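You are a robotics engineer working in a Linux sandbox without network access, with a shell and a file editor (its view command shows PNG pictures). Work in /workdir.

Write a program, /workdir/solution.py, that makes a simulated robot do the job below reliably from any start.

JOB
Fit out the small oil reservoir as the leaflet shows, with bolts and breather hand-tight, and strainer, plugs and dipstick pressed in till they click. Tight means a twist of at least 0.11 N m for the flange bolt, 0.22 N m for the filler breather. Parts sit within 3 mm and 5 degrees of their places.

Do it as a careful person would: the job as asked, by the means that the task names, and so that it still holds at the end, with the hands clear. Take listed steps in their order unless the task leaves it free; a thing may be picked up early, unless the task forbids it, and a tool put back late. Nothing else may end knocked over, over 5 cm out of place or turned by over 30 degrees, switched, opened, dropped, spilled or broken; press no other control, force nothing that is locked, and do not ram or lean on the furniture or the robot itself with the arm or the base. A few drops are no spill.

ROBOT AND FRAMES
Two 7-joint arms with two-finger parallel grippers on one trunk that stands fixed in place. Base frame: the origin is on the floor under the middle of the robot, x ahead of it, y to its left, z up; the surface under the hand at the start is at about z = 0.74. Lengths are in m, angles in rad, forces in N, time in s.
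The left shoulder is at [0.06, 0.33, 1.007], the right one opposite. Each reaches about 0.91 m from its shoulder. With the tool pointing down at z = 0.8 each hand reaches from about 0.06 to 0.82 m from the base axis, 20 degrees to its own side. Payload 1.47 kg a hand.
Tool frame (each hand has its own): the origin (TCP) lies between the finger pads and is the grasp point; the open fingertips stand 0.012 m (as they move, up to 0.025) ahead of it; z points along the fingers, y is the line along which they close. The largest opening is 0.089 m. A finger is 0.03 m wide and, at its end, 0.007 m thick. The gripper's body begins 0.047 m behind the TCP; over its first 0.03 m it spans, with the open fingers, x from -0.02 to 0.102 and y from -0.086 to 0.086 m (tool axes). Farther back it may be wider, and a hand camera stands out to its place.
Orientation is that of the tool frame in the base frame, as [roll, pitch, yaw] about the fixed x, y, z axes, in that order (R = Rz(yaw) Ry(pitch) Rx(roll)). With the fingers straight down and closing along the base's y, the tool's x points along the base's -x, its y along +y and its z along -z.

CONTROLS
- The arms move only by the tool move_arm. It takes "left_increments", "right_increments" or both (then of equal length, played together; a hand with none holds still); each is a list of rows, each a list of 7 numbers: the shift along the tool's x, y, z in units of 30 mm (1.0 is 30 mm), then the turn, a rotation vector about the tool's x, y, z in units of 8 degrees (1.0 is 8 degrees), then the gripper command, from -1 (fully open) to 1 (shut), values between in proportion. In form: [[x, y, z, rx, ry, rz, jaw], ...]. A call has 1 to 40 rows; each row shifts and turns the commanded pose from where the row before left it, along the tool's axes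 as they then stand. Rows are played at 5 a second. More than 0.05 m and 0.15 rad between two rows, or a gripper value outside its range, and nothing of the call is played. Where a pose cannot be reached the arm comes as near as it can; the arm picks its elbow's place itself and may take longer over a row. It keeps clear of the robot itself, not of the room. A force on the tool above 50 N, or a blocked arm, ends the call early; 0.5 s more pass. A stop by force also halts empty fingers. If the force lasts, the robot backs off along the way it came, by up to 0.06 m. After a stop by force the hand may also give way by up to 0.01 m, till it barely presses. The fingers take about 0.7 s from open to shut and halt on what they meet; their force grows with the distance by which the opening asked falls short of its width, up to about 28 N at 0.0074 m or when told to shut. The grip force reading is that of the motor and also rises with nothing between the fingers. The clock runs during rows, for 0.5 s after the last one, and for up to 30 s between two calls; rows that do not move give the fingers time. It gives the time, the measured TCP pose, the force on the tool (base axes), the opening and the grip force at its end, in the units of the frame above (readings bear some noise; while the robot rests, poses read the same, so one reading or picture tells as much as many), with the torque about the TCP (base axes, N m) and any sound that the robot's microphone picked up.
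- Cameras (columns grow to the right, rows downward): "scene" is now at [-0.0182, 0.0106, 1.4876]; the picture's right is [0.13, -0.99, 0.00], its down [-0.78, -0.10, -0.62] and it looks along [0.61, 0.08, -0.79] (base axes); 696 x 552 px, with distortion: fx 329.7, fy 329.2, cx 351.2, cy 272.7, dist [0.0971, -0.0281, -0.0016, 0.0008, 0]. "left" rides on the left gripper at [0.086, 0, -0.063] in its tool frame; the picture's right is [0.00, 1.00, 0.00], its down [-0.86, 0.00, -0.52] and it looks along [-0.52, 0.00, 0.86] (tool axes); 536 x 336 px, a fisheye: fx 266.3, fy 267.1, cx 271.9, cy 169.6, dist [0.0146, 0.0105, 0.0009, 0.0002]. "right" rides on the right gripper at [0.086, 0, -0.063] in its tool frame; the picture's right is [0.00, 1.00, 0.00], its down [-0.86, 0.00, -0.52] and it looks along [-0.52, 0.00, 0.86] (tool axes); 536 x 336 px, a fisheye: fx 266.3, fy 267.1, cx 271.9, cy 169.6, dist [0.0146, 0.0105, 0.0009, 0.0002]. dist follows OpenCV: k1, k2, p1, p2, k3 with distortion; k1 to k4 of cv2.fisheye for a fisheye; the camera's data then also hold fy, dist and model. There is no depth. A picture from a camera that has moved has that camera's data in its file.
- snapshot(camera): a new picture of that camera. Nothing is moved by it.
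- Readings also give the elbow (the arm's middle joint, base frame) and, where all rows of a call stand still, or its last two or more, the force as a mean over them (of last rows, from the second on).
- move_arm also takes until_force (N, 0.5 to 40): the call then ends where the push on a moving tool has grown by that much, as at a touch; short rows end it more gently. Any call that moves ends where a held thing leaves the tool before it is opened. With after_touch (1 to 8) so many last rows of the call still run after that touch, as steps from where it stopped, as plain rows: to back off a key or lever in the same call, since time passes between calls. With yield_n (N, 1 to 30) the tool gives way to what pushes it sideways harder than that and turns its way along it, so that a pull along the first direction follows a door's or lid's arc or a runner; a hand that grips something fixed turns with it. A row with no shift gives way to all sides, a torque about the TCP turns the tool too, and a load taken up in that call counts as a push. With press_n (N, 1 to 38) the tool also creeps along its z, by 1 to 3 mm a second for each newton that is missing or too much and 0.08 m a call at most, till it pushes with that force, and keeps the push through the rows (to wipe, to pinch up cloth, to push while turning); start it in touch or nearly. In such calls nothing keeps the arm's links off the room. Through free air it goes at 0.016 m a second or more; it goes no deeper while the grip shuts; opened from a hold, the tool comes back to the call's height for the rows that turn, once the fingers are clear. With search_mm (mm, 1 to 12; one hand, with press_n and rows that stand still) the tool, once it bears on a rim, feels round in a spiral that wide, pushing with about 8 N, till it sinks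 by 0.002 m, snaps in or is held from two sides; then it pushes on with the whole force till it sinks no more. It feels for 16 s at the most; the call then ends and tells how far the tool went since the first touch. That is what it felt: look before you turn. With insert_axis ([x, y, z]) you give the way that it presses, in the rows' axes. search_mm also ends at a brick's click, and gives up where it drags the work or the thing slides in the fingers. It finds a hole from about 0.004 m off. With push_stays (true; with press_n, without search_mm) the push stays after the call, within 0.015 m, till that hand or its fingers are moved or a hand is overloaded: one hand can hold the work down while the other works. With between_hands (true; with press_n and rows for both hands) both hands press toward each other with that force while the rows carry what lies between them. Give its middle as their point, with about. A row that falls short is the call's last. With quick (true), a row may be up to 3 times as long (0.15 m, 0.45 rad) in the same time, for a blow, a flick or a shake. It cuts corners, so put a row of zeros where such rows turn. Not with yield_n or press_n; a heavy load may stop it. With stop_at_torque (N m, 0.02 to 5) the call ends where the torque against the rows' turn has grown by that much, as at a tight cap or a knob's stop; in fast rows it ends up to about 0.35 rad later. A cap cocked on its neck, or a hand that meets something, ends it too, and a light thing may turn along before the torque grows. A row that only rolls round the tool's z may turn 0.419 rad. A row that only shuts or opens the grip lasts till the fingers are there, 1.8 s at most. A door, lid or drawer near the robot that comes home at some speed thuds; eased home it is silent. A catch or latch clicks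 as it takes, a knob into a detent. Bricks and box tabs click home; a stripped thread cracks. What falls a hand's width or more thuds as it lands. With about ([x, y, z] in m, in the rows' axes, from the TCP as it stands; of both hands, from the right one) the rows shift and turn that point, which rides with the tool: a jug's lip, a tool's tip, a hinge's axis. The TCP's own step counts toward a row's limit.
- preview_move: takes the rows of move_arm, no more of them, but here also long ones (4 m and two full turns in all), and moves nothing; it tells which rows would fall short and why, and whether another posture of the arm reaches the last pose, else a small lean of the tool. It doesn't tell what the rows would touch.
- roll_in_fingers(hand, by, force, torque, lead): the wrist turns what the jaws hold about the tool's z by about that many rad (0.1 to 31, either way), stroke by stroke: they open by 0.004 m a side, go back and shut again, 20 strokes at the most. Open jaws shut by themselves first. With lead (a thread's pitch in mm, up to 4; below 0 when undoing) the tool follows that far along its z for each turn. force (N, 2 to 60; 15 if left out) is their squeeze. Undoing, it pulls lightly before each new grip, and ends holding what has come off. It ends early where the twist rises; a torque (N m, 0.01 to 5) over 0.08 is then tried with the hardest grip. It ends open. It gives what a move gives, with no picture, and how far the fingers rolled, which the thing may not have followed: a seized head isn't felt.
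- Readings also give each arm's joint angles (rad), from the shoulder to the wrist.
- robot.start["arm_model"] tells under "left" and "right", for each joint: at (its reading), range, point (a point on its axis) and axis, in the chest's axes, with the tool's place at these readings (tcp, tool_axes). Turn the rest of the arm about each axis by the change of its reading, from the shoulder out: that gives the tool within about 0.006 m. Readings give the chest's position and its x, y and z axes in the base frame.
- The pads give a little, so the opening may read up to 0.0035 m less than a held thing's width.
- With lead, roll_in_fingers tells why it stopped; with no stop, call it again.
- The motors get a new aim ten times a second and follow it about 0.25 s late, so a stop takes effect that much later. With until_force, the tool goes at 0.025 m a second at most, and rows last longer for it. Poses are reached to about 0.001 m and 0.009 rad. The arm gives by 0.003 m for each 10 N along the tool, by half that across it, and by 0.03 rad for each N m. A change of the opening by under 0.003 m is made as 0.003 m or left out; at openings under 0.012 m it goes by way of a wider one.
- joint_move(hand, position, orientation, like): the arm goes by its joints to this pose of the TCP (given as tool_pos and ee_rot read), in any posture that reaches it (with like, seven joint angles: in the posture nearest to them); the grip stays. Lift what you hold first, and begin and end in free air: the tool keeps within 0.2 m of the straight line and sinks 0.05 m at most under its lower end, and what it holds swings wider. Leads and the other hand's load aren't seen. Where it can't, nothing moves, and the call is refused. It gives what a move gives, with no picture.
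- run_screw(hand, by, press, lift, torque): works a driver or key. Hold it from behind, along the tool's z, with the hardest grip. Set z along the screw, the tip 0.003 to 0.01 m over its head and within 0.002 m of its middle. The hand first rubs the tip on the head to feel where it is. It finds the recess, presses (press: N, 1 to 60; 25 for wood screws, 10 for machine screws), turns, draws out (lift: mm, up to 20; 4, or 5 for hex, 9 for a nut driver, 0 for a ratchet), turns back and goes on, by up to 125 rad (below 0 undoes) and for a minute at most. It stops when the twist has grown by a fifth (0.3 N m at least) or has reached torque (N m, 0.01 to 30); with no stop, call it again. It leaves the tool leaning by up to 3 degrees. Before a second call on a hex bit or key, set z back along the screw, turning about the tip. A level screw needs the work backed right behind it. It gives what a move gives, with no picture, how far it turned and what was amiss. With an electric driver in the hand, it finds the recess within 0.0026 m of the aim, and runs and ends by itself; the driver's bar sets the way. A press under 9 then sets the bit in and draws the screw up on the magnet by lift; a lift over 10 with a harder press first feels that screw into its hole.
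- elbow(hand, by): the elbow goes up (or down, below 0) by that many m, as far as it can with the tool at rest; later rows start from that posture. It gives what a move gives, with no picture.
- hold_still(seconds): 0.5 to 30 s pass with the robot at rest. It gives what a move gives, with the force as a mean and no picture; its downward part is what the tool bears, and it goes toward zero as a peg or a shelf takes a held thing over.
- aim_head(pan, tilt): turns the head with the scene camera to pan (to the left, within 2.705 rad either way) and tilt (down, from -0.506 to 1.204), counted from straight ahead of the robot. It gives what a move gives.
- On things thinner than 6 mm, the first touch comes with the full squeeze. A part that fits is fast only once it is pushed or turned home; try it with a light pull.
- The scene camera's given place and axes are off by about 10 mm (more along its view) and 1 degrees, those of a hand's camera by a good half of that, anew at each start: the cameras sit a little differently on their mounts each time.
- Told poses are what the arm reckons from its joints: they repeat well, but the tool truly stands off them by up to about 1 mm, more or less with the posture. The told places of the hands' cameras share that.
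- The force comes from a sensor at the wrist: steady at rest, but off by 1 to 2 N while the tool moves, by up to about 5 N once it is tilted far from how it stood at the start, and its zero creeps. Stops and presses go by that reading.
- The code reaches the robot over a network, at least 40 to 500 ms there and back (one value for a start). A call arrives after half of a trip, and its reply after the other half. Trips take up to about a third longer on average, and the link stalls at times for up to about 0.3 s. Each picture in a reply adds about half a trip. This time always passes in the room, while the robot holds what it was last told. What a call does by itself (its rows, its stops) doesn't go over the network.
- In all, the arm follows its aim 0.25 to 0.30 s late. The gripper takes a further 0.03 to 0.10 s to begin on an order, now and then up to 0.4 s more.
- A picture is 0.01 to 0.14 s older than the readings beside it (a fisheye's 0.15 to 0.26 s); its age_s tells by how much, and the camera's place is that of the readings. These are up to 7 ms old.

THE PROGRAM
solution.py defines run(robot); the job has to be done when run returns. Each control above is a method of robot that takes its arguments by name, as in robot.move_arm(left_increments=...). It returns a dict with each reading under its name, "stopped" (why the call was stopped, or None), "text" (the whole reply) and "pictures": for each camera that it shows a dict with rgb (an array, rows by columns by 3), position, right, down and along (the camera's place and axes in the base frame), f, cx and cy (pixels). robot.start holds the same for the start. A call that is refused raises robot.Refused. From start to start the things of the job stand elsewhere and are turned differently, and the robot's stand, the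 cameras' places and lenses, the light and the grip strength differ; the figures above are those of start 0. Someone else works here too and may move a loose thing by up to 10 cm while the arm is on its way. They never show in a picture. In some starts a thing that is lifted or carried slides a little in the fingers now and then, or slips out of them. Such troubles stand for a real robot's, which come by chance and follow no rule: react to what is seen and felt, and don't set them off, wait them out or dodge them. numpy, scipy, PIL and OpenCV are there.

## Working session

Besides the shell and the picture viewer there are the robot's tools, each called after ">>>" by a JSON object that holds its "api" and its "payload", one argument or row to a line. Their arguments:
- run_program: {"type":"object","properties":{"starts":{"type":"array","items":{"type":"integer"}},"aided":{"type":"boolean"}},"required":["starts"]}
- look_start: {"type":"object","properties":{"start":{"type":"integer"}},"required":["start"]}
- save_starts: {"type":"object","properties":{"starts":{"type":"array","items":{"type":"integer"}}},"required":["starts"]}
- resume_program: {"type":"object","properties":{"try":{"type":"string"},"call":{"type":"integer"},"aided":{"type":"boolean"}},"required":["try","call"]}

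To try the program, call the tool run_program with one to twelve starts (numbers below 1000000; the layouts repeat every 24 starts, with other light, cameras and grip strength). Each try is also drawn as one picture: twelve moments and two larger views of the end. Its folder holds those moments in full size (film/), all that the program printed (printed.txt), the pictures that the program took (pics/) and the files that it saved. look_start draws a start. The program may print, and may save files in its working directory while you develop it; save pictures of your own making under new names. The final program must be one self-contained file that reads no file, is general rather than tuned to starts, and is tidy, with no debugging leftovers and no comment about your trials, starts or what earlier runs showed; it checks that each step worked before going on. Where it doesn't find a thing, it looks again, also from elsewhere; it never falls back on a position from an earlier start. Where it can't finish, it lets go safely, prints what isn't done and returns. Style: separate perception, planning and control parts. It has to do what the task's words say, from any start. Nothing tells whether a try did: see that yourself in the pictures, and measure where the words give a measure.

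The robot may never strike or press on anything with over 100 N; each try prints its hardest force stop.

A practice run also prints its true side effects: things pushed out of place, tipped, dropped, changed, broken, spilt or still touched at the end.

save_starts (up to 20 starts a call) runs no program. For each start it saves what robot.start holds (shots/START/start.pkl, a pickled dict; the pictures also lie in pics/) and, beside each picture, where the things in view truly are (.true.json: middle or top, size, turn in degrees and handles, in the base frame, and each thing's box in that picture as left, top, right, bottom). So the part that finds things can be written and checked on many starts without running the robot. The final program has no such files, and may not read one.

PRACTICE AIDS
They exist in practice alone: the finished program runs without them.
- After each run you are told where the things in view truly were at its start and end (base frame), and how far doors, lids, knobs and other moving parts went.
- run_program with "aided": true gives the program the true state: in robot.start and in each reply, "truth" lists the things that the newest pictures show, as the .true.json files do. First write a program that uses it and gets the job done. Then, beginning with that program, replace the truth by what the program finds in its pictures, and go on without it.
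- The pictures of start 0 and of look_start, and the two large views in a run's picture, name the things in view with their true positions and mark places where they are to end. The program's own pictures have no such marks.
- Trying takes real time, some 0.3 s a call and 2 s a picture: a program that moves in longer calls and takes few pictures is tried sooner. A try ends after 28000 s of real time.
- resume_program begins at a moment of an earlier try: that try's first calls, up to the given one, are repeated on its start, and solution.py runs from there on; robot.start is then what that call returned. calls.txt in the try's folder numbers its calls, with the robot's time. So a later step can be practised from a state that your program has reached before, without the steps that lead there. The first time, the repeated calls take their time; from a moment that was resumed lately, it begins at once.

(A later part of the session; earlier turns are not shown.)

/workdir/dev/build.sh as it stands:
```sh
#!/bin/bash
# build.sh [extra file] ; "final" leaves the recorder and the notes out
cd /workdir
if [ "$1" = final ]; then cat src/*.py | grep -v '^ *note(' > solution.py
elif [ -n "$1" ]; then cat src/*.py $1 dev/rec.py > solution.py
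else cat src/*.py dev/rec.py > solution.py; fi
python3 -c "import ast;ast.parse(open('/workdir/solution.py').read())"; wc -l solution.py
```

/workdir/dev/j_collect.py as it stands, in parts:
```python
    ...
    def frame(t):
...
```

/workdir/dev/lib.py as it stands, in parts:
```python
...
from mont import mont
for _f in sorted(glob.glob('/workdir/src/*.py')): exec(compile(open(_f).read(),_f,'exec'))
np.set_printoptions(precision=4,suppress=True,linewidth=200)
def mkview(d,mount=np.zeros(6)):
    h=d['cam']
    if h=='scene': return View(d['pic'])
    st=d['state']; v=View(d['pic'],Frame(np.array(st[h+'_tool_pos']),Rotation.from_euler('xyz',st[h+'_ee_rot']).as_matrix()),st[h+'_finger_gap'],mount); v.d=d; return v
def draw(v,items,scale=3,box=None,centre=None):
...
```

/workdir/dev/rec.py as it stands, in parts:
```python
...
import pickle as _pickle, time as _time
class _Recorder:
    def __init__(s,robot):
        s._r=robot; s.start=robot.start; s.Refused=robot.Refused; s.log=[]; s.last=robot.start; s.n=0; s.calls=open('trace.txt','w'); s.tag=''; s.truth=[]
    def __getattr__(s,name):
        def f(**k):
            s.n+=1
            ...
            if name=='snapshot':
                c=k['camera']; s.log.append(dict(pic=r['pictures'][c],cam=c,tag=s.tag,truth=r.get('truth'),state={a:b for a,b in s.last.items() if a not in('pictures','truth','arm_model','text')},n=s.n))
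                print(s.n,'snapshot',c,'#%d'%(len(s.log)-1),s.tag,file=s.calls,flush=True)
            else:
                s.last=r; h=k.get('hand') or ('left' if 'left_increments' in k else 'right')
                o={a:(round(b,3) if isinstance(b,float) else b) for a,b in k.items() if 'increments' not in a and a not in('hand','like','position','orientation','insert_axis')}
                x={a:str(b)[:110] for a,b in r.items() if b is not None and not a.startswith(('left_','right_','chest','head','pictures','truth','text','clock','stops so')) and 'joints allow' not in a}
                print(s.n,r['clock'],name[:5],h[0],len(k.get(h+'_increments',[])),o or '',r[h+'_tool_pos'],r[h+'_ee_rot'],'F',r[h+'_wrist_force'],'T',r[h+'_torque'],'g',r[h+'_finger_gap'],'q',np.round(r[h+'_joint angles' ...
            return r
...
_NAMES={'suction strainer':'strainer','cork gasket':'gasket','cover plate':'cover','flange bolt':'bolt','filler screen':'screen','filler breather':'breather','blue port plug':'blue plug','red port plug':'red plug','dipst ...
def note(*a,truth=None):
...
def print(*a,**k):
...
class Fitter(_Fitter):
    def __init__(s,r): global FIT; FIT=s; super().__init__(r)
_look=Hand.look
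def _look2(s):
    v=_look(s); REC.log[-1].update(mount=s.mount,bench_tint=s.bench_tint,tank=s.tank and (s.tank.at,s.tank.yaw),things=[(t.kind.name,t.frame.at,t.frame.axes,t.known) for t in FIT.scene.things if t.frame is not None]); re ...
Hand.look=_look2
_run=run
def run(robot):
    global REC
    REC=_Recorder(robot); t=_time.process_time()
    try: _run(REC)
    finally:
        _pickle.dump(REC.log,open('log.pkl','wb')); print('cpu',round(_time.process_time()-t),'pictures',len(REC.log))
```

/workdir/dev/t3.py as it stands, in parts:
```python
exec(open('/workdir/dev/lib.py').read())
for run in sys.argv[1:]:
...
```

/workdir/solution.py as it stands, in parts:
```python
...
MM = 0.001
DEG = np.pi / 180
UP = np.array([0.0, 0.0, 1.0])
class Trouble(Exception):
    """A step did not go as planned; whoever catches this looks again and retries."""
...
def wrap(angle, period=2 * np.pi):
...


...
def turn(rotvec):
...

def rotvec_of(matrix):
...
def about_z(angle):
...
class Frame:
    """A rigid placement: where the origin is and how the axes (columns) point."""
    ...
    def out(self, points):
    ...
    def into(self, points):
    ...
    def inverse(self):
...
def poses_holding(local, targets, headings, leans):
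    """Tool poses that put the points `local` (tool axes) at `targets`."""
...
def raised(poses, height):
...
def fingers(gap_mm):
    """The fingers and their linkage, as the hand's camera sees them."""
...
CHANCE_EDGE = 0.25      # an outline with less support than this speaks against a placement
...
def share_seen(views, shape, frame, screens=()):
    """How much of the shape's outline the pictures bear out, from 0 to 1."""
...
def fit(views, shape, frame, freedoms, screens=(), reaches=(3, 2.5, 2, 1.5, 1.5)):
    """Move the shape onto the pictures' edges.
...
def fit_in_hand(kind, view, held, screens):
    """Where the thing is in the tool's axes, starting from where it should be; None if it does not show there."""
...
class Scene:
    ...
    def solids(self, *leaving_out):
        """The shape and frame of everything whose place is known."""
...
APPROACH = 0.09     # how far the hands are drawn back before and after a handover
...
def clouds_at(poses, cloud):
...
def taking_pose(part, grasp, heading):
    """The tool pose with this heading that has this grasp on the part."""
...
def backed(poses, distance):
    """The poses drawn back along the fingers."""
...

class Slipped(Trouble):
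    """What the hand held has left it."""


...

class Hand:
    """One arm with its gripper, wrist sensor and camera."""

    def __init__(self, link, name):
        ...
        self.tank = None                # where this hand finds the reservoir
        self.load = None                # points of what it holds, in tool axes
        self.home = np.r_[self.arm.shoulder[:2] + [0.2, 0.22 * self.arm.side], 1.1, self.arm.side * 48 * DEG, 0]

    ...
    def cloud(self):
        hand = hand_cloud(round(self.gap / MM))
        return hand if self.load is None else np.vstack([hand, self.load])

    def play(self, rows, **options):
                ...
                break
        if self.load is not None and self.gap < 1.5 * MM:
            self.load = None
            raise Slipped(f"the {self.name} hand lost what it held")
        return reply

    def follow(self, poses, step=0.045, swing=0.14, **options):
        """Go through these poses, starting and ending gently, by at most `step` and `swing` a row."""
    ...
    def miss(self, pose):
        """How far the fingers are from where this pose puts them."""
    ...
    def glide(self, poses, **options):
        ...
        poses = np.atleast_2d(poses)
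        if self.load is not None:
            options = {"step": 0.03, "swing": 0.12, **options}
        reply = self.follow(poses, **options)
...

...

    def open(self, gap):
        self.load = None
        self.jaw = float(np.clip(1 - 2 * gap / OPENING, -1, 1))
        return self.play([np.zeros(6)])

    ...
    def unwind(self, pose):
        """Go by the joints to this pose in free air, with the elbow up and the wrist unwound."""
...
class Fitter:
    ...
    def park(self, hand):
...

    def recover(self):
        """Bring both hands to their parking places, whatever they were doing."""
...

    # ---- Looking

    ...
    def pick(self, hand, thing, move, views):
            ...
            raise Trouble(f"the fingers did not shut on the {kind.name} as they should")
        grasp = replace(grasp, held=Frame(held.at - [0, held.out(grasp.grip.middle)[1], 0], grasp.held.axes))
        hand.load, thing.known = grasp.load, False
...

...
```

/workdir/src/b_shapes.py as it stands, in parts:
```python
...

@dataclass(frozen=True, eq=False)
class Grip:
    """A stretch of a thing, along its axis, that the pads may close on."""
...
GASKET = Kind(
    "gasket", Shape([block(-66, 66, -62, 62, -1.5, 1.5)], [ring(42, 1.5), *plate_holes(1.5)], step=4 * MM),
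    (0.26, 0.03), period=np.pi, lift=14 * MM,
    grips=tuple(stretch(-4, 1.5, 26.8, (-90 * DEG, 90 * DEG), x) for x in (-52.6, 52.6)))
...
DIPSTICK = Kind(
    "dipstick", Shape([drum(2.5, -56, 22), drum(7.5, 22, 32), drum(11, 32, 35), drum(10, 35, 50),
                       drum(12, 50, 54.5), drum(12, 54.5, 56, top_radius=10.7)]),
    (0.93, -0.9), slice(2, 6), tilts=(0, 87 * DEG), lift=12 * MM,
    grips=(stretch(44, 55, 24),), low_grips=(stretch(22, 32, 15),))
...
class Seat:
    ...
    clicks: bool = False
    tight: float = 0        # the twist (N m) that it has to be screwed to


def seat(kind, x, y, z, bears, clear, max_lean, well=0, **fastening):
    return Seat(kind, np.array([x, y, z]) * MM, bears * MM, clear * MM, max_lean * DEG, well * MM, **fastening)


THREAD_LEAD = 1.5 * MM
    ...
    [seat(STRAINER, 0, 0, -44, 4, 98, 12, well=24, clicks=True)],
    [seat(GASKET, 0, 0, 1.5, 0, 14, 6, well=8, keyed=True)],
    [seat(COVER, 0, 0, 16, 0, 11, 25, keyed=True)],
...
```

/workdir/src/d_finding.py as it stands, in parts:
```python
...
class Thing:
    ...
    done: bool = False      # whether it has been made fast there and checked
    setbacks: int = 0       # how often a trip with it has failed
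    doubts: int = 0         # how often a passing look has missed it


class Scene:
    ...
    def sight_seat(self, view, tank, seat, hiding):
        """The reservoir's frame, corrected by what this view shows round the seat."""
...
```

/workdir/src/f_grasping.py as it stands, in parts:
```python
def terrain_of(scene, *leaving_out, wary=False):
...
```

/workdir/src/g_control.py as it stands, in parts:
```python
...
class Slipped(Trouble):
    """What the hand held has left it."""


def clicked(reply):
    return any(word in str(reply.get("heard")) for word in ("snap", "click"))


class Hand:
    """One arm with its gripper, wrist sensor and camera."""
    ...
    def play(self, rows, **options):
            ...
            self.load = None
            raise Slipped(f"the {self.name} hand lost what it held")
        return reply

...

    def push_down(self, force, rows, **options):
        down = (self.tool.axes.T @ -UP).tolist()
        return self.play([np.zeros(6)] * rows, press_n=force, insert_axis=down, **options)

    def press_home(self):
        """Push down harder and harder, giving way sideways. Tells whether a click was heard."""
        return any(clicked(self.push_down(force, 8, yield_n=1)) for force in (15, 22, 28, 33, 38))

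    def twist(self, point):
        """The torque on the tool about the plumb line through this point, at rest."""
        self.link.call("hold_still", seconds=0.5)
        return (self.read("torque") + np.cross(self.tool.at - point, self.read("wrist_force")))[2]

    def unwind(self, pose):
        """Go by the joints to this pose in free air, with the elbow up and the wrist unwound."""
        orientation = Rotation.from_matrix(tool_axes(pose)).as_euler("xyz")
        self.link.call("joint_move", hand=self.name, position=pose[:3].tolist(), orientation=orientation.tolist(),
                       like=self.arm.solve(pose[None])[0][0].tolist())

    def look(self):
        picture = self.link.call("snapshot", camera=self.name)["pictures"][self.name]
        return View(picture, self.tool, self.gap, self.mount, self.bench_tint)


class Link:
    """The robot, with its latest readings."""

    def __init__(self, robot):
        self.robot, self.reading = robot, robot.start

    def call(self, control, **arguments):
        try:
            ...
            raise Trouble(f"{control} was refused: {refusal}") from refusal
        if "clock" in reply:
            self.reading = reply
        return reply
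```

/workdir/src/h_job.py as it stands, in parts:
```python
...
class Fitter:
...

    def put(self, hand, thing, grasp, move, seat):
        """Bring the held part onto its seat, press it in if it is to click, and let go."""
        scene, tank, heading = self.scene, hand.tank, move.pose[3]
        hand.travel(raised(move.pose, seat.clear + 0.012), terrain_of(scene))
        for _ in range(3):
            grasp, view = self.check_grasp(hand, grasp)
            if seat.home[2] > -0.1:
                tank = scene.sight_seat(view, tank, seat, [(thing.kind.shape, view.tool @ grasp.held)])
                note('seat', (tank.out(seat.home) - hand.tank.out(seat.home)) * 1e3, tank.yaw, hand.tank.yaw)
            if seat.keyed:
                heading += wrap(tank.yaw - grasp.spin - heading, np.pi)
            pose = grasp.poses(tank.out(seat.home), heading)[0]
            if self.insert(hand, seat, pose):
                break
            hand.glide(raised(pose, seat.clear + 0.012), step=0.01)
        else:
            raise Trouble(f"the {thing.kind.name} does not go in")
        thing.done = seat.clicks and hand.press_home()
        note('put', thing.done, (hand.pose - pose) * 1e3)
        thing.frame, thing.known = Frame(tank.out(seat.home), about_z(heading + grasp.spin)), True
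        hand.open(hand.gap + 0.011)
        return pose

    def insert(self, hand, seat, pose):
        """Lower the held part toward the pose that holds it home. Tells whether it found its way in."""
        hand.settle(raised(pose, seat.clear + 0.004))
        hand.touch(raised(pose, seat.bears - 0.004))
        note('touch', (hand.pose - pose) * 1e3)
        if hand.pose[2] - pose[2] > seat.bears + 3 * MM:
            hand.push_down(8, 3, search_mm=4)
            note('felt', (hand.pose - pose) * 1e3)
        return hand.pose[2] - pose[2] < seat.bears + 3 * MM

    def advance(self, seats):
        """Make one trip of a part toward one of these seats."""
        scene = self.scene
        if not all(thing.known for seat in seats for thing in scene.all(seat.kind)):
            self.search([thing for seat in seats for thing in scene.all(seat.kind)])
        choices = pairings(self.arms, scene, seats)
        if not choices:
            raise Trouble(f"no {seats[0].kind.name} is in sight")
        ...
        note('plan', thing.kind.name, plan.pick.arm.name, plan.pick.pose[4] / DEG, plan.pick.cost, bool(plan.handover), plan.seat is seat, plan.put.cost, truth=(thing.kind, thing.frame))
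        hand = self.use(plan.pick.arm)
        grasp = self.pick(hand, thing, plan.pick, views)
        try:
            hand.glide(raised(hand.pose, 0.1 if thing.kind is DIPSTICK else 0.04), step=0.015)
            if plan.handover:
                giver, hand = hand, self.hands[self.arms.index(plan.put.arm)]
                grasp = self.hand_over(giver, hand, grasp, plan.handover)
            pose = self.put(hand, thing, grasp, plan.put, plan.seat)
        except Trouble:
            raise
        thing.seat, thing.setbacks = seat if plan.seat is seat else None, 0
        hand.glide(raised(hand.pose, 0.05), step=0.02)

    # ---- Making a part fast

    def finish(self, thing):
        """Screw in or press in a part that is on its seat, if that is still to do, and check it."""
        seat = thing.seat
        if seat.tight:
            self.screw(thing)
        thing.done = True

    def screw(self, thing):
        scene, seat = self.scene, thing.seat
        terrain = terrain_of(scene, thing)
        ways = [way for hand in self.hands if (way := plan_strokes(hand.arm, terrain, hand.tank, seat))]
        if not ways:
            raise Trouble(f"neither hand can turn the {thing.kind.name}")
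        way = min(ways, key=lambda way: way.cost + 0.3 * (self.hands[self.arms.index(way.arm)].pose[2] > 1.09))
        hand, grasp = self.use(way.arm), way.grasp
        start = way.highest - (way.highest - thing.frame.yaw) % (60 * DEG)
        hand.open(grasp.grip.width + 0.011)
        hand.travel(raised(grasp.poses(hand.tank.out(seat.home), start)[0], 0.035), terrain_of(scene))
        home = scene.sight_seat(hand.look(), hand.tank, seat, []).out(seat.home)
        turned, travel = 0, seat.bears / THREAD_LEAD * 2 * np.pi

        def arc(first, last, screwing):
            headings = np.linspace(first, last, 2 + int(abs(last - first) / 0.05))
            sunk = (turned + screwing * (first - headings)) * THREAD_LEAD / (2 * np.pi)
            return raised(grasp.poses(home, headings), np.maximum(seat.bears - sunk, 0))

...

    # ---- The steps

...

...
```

```bash
cd /workdir && cp -r src src_v1 && python3 - <<'E'
def sub(p,a,b):
    s=open(p).read(); assert s.count(a)==1,(p,a,s.count(a)); open(p,'w').write(s.replace(a,b))
g='src/g_control.py'; h='src/h_job.py'; f='src/f_grasping.py'; d='src/d_finding.py'; b='src/b_shapes.py'
sub(g,'''def clicked(reply):
    return any(word in str(reply.get("heard")) for word in ("snap", "click"))


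''','')
sub(g,'''    def push_down(self, force, rows, **options):
        down = (self.tool.axes.T @ -UP).tolist()
        return self.play([np.zeros(6)] * rows, press_n=force, insert_axis=down, **options)

    def press_home(self):
        """Push down harder and harder, giving way sideways. Tells whether a click was heard."""
        return any(clicked(self.push_down(force, 8, yield_n=1)) for force in (15, 22, 28, 33, 38))

    def twist(self, point):
        """The torque on the tool about the plumb line through this point, at rest."""
        self.link.call("hold_still", seconds=0.5)
        return (self.read("torque") + np.cross(self.tool.at - point, self.read("wrist_force")))[2]
''','''    def push_down(self, force, rows, **options):
        down = (self.tool.axes.T @ -UP).tolist()
        self.play([np.zeros(6)] * rows, press_n=force, insert_axis=down, **options)

    def ease_off(self):
        self.push_down(2, 8, yield_n=1)

    def feel_in(self):
        """Feel round for the hole that the held part has missed."""
        self.push_down(8, 3, search_mm=4)
        self.ease_off()

    def press_home(self):
        """Push down harder and harder, giving way sideways, until something clicks."""
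        for force in (15, 22, 28, 33, 38):
            if not self.link.clicked:
                self.push_down(force, 8, yield_n=1)
        self.ease_off()

    def swivel(self, point, angle, lead=0, pace=0.14, **options):
        """Turn about the plumb line through this point, rising by `lead` for each turn."""
        count, tool = int(np.ceil(abs(angle) / pace)), self.tool
        step = Frame(point + UP * lead * angle / count / (2 * np.pi), about_z(angle / count)) @ Frame(-point)
        step = tool.inverse() @ step @ tool
        return self.play([np.r_[step.at, rotvec_of(step.axes)]] * count + [np.zeros(6)], **options)

    def twist(self, point):
        """The torque on the tool about the plumb line through this point."""
        return (self.read("torque") + np.cross(self.tool.at - point, self.read("wrist_force")))[2]
''')
sub(g,'''        self.robot, self.reading = robot, robot.start
''','''        self.robot, self.reading = robot, robot.start
        self.clicked = False        # whether a click has been heard since this was last cleared
''')
sub(g,'''        if "clock" in reply:
''','''        self.clicked |= any(word in str(reply.get("heard")) for word in ("snap", "click"))
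        if "clock" in reply:
''')
sub(g,'''            raise Slipped(f"the {self.name} hand lost what it held")''','''            raise Slipped(self.tool.at)''')
sub(g,'''    """What the hand held has left it."""
''','''    """What the hand held has left it."""

    def __init__(self, place):
        super().__init__("the part has slipped out of the fingers")
        self.place = place
''')
sub(b,'seat(GASKET, 0, 0, 1.5, 0, 14,','seat(GASKET, 0, 0, 1.5, 4, 14,')
sub(d,'''    setbacks: int = 0 ''','''    turned: float = 0       # how far it has been screwed in
    setbacks: int = 0 ''')
s=open(h).read()
i=s.index('    def put(self'); j=s.index('    def advance(self')
s=s[:i]+'''    def put(self, hand, thing, grasp, move, seat):
        """Bring the held part onto its seat, press it in if it is to click, and let go."""
        scene, tank, heading = self.scene, hand.tank, move.pose[3]
        hand.travel(raised(move.pose, seat.clear + 0.012), terrain_of(scene))
        for _ in range(3):
            grasp, view = self.check_grasp(hand, grasp)
            tank = scene.sight_seat(view, tank, seat, [(thing.kind.shape, view.tool @ grasp.held)])
            note('seat', (tank.out(seat.home) - hand.tank.out(seat.home)) * 1e3, tank.yaw, hand.tank.yaw)
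            if seat.keyed:
                heading += wrap(tank.yaw - grasp.spin - heading, np.pi)
            pose = grasp.poses(tank.out(seat.home), heading)[0]
            if self.insert(hand, seat, pose):
                break
            hand.glide(raised(pose, seat.clear + 0.012), step=0.01)
        else:
            raise Trouble(f"the {thing.kind.name} does not go in")
        note('put', (hand.pose - pose)[:3] * 1e3)
        thing.frame, thing.known = Frame(tank.out(seat.home), about_z(heading + grasp.spin)), True
        thing.seat, thing.turned = seat, 0
        hand.open(hand.gap + 0.011)
        hand.glide(raised(hand.pose, 0.05), step=0.02)

    def insert(self, hand, seat, pose):
        """Lower the held part toward the pose that holds it home. Tells whether it went in."""
        hand.settle(raised(pose, seat.clear + 0.004))
        self.link.clicked = False
        hand.touch(raised(pose, seat.bears - 0.004))
        note('touch', (hand.pose - pose)[:3] * 1e3)
        if hand.pose[2] - pose[2] > seat.bears + 3 * MM:
            hand.feel_in()
            note('felt', (hand.pose - pose)[:3] * 1e3)
        if hand.pose[2] - pose[2] > seat.bears + 3 * MM:
            return False
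        if not seat.clicks:
            return True
        hand.press_home()
        return self.link.clicked or hand.touch(raised(hand.pose, 0.006))

    def set_down(self, hand, thing, grasp):
        """Leave the held part on a free spot of the bench."""
        terrain = terrain_of(self.scene)
        pose = plan_set_down(hand.arm, self.scene, terrain, grasp)
        if pose is None:
            raise Trouble(f"there is no room to put the {thing.kind.name} down")
        hand.travel(raised(pose, 0.02), terrain)
        hand.touch(raised(pose, -0.01))
        thing.frame, thing.known = hand.tool @ grasp.held, True
        hand.open(hand.gap + 0.011)
        hand.glide(raised(hand.pose, 0.05), step=0.02)

'''+s[j:]
i=s.index('        hand = self.use(plan.pick.arm)'); j=s.index('    # ---- The steps')
s=s[:i]+'''        hand = self.use(plan.pick.arm)
        grasp = self.pick(hand, thing, plan.pick, views)
        try:
            try:
                hand.glide(raised(hand.pose, 0.1 if thing.kind is DIPSTICK else 0.04), step=0.015)
                if plan.handover:
                    taker = self.hands[self.arms.index(plan.put.arm)]
                    hand, grasp = taker, self.hand_over(hand, taker, grasp, plan.handover)
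                if plan.seat is seat:
                    self.put(hand, thing, grasp, plan.put, seat)
            finally:
                if hand.load is not None:
                    self.set_down(hand, thing, grasp)
        except Slipped as slip:
            thing.frame = Frame(slip.place)
            raise
        thing.setbacks = 0

    # ---- Making a part fast

    def finish(self, thing):
        """Screw in a part that is on its seat, if that is to be done, and check it."""
        if thing.seat.tight:
            self.screw(thing)
        thing.done = True

    def screw(self, thing):
        scene, seat = self.scene, thing.seat
        terrain = terrain_of(scene, thing)
        ways = [way for hand in self.hands if (way := plan_strokes(hand.arm, terrain, hand.tank, seat))]
        if not ways:
            raise Trouble(f"neither hand can turn the {thing.kind.name}")
        way = min(ways, key=lambda way: way.cost + 0.3 * (self.hands[self.arms.index(way.arm)].pose[2] > 1.09))
        hand, grasp, home = self.use(way.arm), way.grasp, self.hands[self.arms.index(way.arm)].tank.out(seat.home)
        note('strokes', way.arm.name, grasp.lean / DEG, grasp.held.at * 1e3, way.highest - way.lowest)

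        def stroke_start():
            heading = way.highest - (way.highest - thing.frame.yaw) % (60 * DEG)
            return raised(grasp.poses(home, heading)[0], max(seat.bears - thing.turned * THREAD_LEAD / (2 * np.pi), 0))

        hand.open(grasp.grip.width + 0.011)
        hand.travel(raised(stroke_start(), 0.03), terrain_of(scene))
        home = scene.sight_seat(hand.look(), hand.tank, seat, []).out(seat.home)
        if hand.touch(stroke_start(), force=4):
            raise Trouble(f"the fingers met something on their way to the {thing.kind.name}")
        while thing.turned < seat.thread + 4 * np.pi:
            hand.settle(stroke_start())
            tight = self.stroke(hand, thing, grasp.grip, home, stroke_start()[3] - way.lowest)
            hand.open(grasp.grip.width + 0.011)
            if tight:
                hand.glide(raised(hand.pose, 0.05), step=0.02)
                return
            hand.swivel(home, (stroke_start()[3] - hand.pose[3] + 0.5) % (2 * np.pi) - 0.5, pace=0.28, quick=True)
        raise Trouble(f"the {thing.kind.name} does not come tight")

    def stroke(self, hand, thing, grip, home, angle):
        """Grip the part and screw it in by this angle at most. Tells whether it came tight."""
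        seat, slack = thing.seat, hand.twist(home)
        if not hand.grip(grip):
            raise Trouble(f"the fingers did not shut on the {thing.kind.name} as they should")
        end, twists = thing.turned + angle, []
        while thing.turned < end - 0.05 or twists:
            before = hand.pose[3]
            if twists:
                hand.swivel(home, -0.02)
                twists.append(hand.twist(home) - slack)
            elif hand.swivel(home, -min(end - thing.turned, 4.5), THREAD_LEAD, 0.14 if thing.turned < seat.thread - 6 else 0.07,
                             stop_at_torque=seat.tight)["stopped"]:
                twists = [0]
            thing.turned += wrap(before - hand.pose[3] - 2.3) + 2.3
            thing.frame = Frame(thing.frame.at, about_z(hand.pose[3]))
            note('stroke', thing.turned, twists[-1:] or 0, hand.gap * 1e3, hand.read('wrist_force'))
            if twists and max(twists) > (1.5 if len(twists) < 20 else 1.15) * seat.tight:
                return True
            if len(twists) > 25 or len(twists) > 10 and max(twists) < 0.4 * seat.tight:
                twists = []
        return False

'''+s[j:]
open(h,'w').write(s)
sub(b,'''    tight: float = 0        # the twist (N m) that it has to be screwed to
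''','''    tight: float = 0        # the twist (N m) that it has to be screwed to

    @property
    def thread(self):
        """The turn that screws it home."""
        return 2 * np.pi * self.bears / THREAD_LEAD
''')
sub(f,'''@dataclass
class Handover:''','''def plan_set_down(arm, scene, terrain, grasp):
    """A pose at which the held part, standing or lying, meets a free spot of the bench."""
    lean = grasp.lean if abs(grasp.lean) < 65 * DEG else wrap(grasp.lean, np.pi / 2)
    cloud, best = np.vstack([grasp.cloud(0.011), grasp.load]), (np.inf, None)
    for spot in free_spots(scene, terrain, grasp.kind, [arm]):
        poses = poses_holding(grasp.held.at, scene.tank.out(spot.home), HEADINGS, lean)
        poses = raised(poses, scene.z - clouds_at(poses, cloud)[..., 2].min(1))
        costs = rate(arm, terrain, poses, cloud, well=4 * MM)
        if costs.min() < best[0] - 0.3:
            best = costs.min(), poses[costs.argmin()]
    return best[1]


@dataclass
class Handover:''')
# recorder
r='dev/rec.py'
sub(r,"s.log.append(dict(pic=r['pictures'][c],","s.log.append(dict(pic={**r['pictures'][c],'rgb':cv2.imencode('.png',r['pictures'][c]['rgb'])[1]},")
sub(r,"                s.last=r; h=","""                s.last=r
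                if r['clock']>CAP: raise _Enough()
                h=""")
sub(r,"if b is not None and not a.startswith(('left_',","if b is not None and not a.startswith(('stopped in','left_',")
sub(r,"x={a:str(b)[:110]","x={a:str(b)[:70 if a=='stopped' else 160]")
sub(r,"x or '',file=s.calls,flush=True)","x or '',s.held(r,h),file=s.calls,flush=True)")
sub(r,"    def __getattr__(s,name):","""    def held(s,r,h):
        if not r.get('truth') or r[h+'_finger_gap']>.06: return ''
        F=Frame(np.array(r[h+'_tool_pos']),Rotation.from_euler('xyz',r[h+'_ee_rot']).as_matrix())
        T=[t for t in r['truth'] if _NAMES.get(t['name'])==s.part]
        if not T: return ''
        t=min(T,key=lambda t:np.linalg.norm(t['centre']-F.at))
        return 'PART %s %s %s tilt %s'%(s.part,t['centre'],np.round(F.into(np.array(t['centre']))*1e3,1).tolist(),t.get('tilt'))
    part=''
    def __getattr__(s,name):""")
sub(r,"class _Recorder:","CAP=2000\nclass _Enough(BaseException): pass\nclass _Recorder:")
sub(r,"super().__init__(r)\n","""super().__init__(r)
    def pick(s,hand,thing,move,views):
        REC.part=thing.kind.name; g=super().pick(hand,thing,move,views); REC.tag='gripped'; hand.look(); REC.log[-1]['held']=(g.kind.name,g.held.at,g.held.axes); REC.tag=''; return g
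    def check_grasp(s,hand,g):
        try: return super().check_grasp(hand,g)
        finally: REC.log[-1]['held']=(g.kind.name,g.held.at,g.held.axes)
""")
sub(r,"    try: _run(REC)\n","    try: _run(REC)\n    except _Enough: print('CUT OFF')\n")
sub('dev/lib.py',"    h=d['cam']\n","    h=d['cam']\n    if d['pic']['rgb'].ndim<3: d['pic']['rgb']=cv2.imdecode(d['pic']['rgb'],1)\n")
E
dev/build.sh; python3 -c "
import cv2,numpy as np
print(cv2.imencode('.png',np.zeros((5,5,3),np.uint8))[1].shape)"; python3 -m pyflakes solution.py 2>&1 | head
```

```text
2153 solution.py
(82,)
python3.13: No module named pyflakes
```

```bash
cd /workdir && cat > dev/ed.py <<'E'
def sub(p,a,b):
    s=open(p).read(); assert s.count(a)==1,(p,a,s.count(a)); open(p,'w').write(s.replace(a,b))
def cut(p,a,z,b):
    s=open(p).read(); assert s.count(a)==1,(p,a,s.count(a)); i=s.index(a); j=s.index(z,i+1) if z else len(s); open(p,'w').write(s[:i]+b+s[j:])
A,B,C,D,E_,F,G,H=['/workdir/src/'+n+'.py' for n in 'a_geometry b_shapes c_perception d_finding e_planning f_grasping g_control h_job'.split()]
R='/workdir/dev/rec.py'
E
python3 - <<'E'
exec(open('dev/ed.py').read())
cut(G,'class Slipped(Trouble):','class Hand:','')
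sub(G,'''        self.load = None                # points of what it holds, in tool axes
''','''        self.thing = self.grasp = None  # what it holds, and how
''')
sub(G,'return hand if self.load is None else np.vstack([hand, self.load])','return np.vstack([hand, self.grasp.load]) if self.thing else hand')
sub(G,'''        if self.load is not None and self.gap < 1.5 * MM:
            self.load = None
            raise Slipped(self.tool.at)
''','''        if self.thing and self.gap < 1.5 * MM:
            raise Trouble(f"the {self.let_go().kind.name} has slipped out of the fingers")
''')
sub(G,'''        if self.load is not None:
            options''','''        if self.thing:
            options''')
sub(G,'''    def open(self, gap):
        self.load = None
''','''    def let_go(self):
        """Take the held thing to be left where it is now, and return it."""
        thing, self.thing = self.thing, None
        thing.frame = self.tool @ self.grasp.held
        return thing

    def open(self, gap):
''')
sub(G,'int(np.ceil(abs(angle) / pace)), self.tool','int(abs(angle) / pace) + 1, self.tool')
cut(H,'    def recover(self):','    # ---- Looking','''    def release(self, hand):
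        """Open the jaws a little and lift them off. Returns what they held."""
        thing = hand.thing and hand.let_go()
        hand.open(hand.gap + 0.011)
        hand.glide(raised(hand.pose, 0.05) if abs(hand.pose[4]) < 1 else backed(hand.pose, 0.05), step=0.02)
        return thing

    def recover(self):
        """Put down whatever is held and bring both hands to their parking places."""
        for hand in sorted(self.hands, key=lambda hand: bool(hand.thing)):
            if hand.thing:
                with suppress(Trouble):
                    self.set_down(hand)
            if hand.miss(hand.home) > 0.01:
                try:
                    self.release(hand)
                    self.park(hand)
                except Trouble:
                    with suppress(Trouble):
                        hand.follow([raised(hand.pose, 0.1)], step=0.02)
                        hand.unwind(hand.home)

''')
cut(H,'        grasp = replace(grasp, held=Frame(held.at - [0,','    def insert(self','''        hand.grasp = replace(grasp, held=Frame(held.at - [0, held.out(grasp.grip.middle)[1], 0], grasp.held.axes))
        hand.thing, thing.known = thing, False

    def check_grasp(self, hand):
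        """Correct the grasp by what the hand's camera shows, and return that view."""
        view, grasp = hand.look(), hand.grasp
        held, seen = fit_in_hand(grasp.kind, view, grasp.held, self.scene.solids())
        note('in hand', grasp.kind.name, (held.at - grasp.held.at) * 1e3, rotvec_of(held.axes @ grasp.held.axes.T) / DEG, seen.colour, seen.edges, truth=(grasp.kind, view.tool @ held))
        if seen.edges < CHANCE_EDGE:
            raise Trouble(f"the {grasp.kind.name} has shifted in the fingers")
        hand.grasp = replace(grasp, held=held)
        return view

    def hand_over(self, giver, taker, handover):
        terrain, taken = terrain_of(self.scene), handover.grasp
        taker.open(taken.grip.width + 0.02)
        taker.travel(backed(handover.taking, APPROACH), terrain)
        giver.travel(backed(handover.giving, APPROACH), terrain)
        giver.glide(handover.giving)
        self.check_grasp(giver)
        part = giver.tool @ giver.grasp.held
        taker.glide(backed(taking_pose(part, taken, handover.taking[3]), 0.04))
        view = taker.look()
        screens = [(fingers(round(giver.gap / MM)), giver.tool)]
        seen = fit([view], taken.kind.shape, part, np.diag([1.5 * MM] * 3 + [0.02] * 3), screens)
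        note('offered', (seen.at - part.at) * 1e3, share_seen([view], taken.kind.shape, seen, screens), truth=(taken.kind, seen))
        pose = taking_pose(seen, taken, handover.taking[3])
        if taker.touch(pose, force=4):
            raise Trouble("the fingers met something at the handover")
        taker.settle(pose)
        held = taker.tool.inverse() @ seen
        if not taker.grip(taken.grip):
            raise Trouble("the second hand did not get hold of the part")
        taker.thing, taker.grasp = giver.let_go(), replace(taken, held=Frame(held.at * [1, 0, 1], taken.held.axes))
        giver.open(giver.gap + 0.02)
        taker.glide(backed(pose, APPROACH))
        giver.glide(backed(handover.giving, APPROACH))
        self.park(giver)

    def put(self, hand, move, seat):
        """Bring the held part onto its seat, press it in if it is to click, and let go."""
        scene, tank, heading = self.scene, hand.tank, move.pose[3]
        hand.travel(raised(move.pose, seat.clear + 0.012), terrain_of(scene))
        for _ in range(3):
            view, grasp = self.check_grasp(hand), hand.grasp
            tank = scene.sight_seat(view, tank, seat, [(seat.kind.shape, view.tool @ grasp.held)])
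            note('seat', (tank.out(seat.home) - hand.tank.out(seat.home)) * 1e3, tank.yaw, hand.tank.yaw)
            if seat.keyed:
                heading += wrap(tank.yaw - grasp.spin - heading, np.pi)
            pose = grasp.poses(tank.out(seat.home), heading)[0]
            if self.insert(hand, seat, pose):
                break
            hand.glide(raised(pose, seat.clear + 0.012), step=0.01)
        else:
            raise Trouble(f"the {seat.kind.name} does not go in")
        note('put', (hand.pose - pose)[:3] * 1e3)
        thing = hand.let_go()
        thing.frame, thing.known = Frame(tank.out(seat.home), about_z(heading + grasp.spin)), True
        thing.seat, thing.turned = seat, 0
        self.release(hand)

''')
cut(H,'    def set_down(self','    def advance(self','''    def set_down(self, hand):
        """Leave the held part on a free spot of the bench."""
        terrain = terrain_of(self.scene)
        pose = plan_set_down(hand.arm, self.scene, terrain, hand.grasp)
        if pose is None:
            raise Trouble(f"there is no room to put the {hand.thing.kind.name} down")
        hand.travel(raised(pose, 0.02), terrain)
        hand.touch(raised(pose, -0.01))
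        self.release(hand).known = True

''')
cut(H,'        grasp = self.pick(hand, thing, plan.pick, views)','        thing.setbacks = 0','''        self.pick(hand, thing, plan.pick, views)
        hand.glide(raised(hand.pose, 0.1 if thing.kind is DIPSTICK else 0.04), step=0.015)
        if plan.handover:
            giver, hand = hand, self.hands[self.arms.index(plan.put.arm)]
            self.hand_over(giver, hand, plan.handover)
        if plan.seat is seat:
            self.put(hand, plan.put, seat)
        else:
            self.set_down(hand)
''')
sub(H,'''            hand.open(grasp.grip.width + 0.011)
            if tight:
                hand.glide(raised(hand.pose, 0.05), step=0.02)
                return
''','''            if tight:
                self.release(hand)
                return
            hand.open(grasp.grip.width + 0.011)
''')
cut(R,"    def pick(s,hand","_look=Hand.look","""    def pick(s,hand,thing,move,views):
        REC.part=thing.kind.name; super().pick(hand,thing,move,views); g=hand.grasp; REC.tag='gripped'; hand.look(); REC.log[-1]['held']=(g.kind.name,g.held.at,g.held.axes); REC.tag=''
        note('gripped',g.held.at*1e3,g.lean/DEG)
    def check_grasp(s,hand):
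        g=hand.grasp
        try: return super().check_grasp(hand)
        finally: REC.log[-1]['held']=(g.kind.name,g.held.at,g.held.axes)
""")
E
cat > dev/lint.py <<'E'
import ast,builtins,sys,collections
src=open('/workdir/solution.py').read(); t=ast.parse(src)
defs=set(dir(builtins)); uses=collections.Counter()
for n in ast.walk(t):
    if isinstance(n,(ast.FunctionDef,ast.ClassDef)): defs.add(n.name)
    elif isinstance(n,ast.arg): defs.add(n.arg)
    elif isinstance(n,ast.Name) and isinstance(n.ctx,ast.Store): defs.add(n.id)
    elif isinstance(n,ast.alias): defs.add((n.asname or n.name).split('.')[0])
    elif isinstance(n,ast.ExceptHandler) and n.name: defs.add(n.name)
    if isinstance(n,ast.Name) and isinstance(n.ctx,ast.Load): uses[n.id]+=1
    if isinstance(n,ast.Attribute) and isinstance(n.ctx,ast.Load): uses[n.attr]+=1
print('undefined',{n.id for n in ast.walk(t) if isinstance(n,ast.Name) and n.id not in defs})
print('unused',[n.name for n in ast.walk(t) if isinstance(n,(ast.FunctionDef,ast.ClassDef)) and not uses[n.name] and not n.name.startswith('__')],
      {n.id for n in ast.walk(t) if isinstance(n,ast.Name) and isinstance(n.ctx,ast.Store) and not uses[n.id]},[ (n.asname or n.name) for n in ast.walk(t) if isinstance(n,ast.alias) and not uses[n.asname or n.name]])
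E
dev/build.sh; python3 dev/lint.py
```

```text
2147 solution.py
undefined set()
unused [] {'_'} []
```

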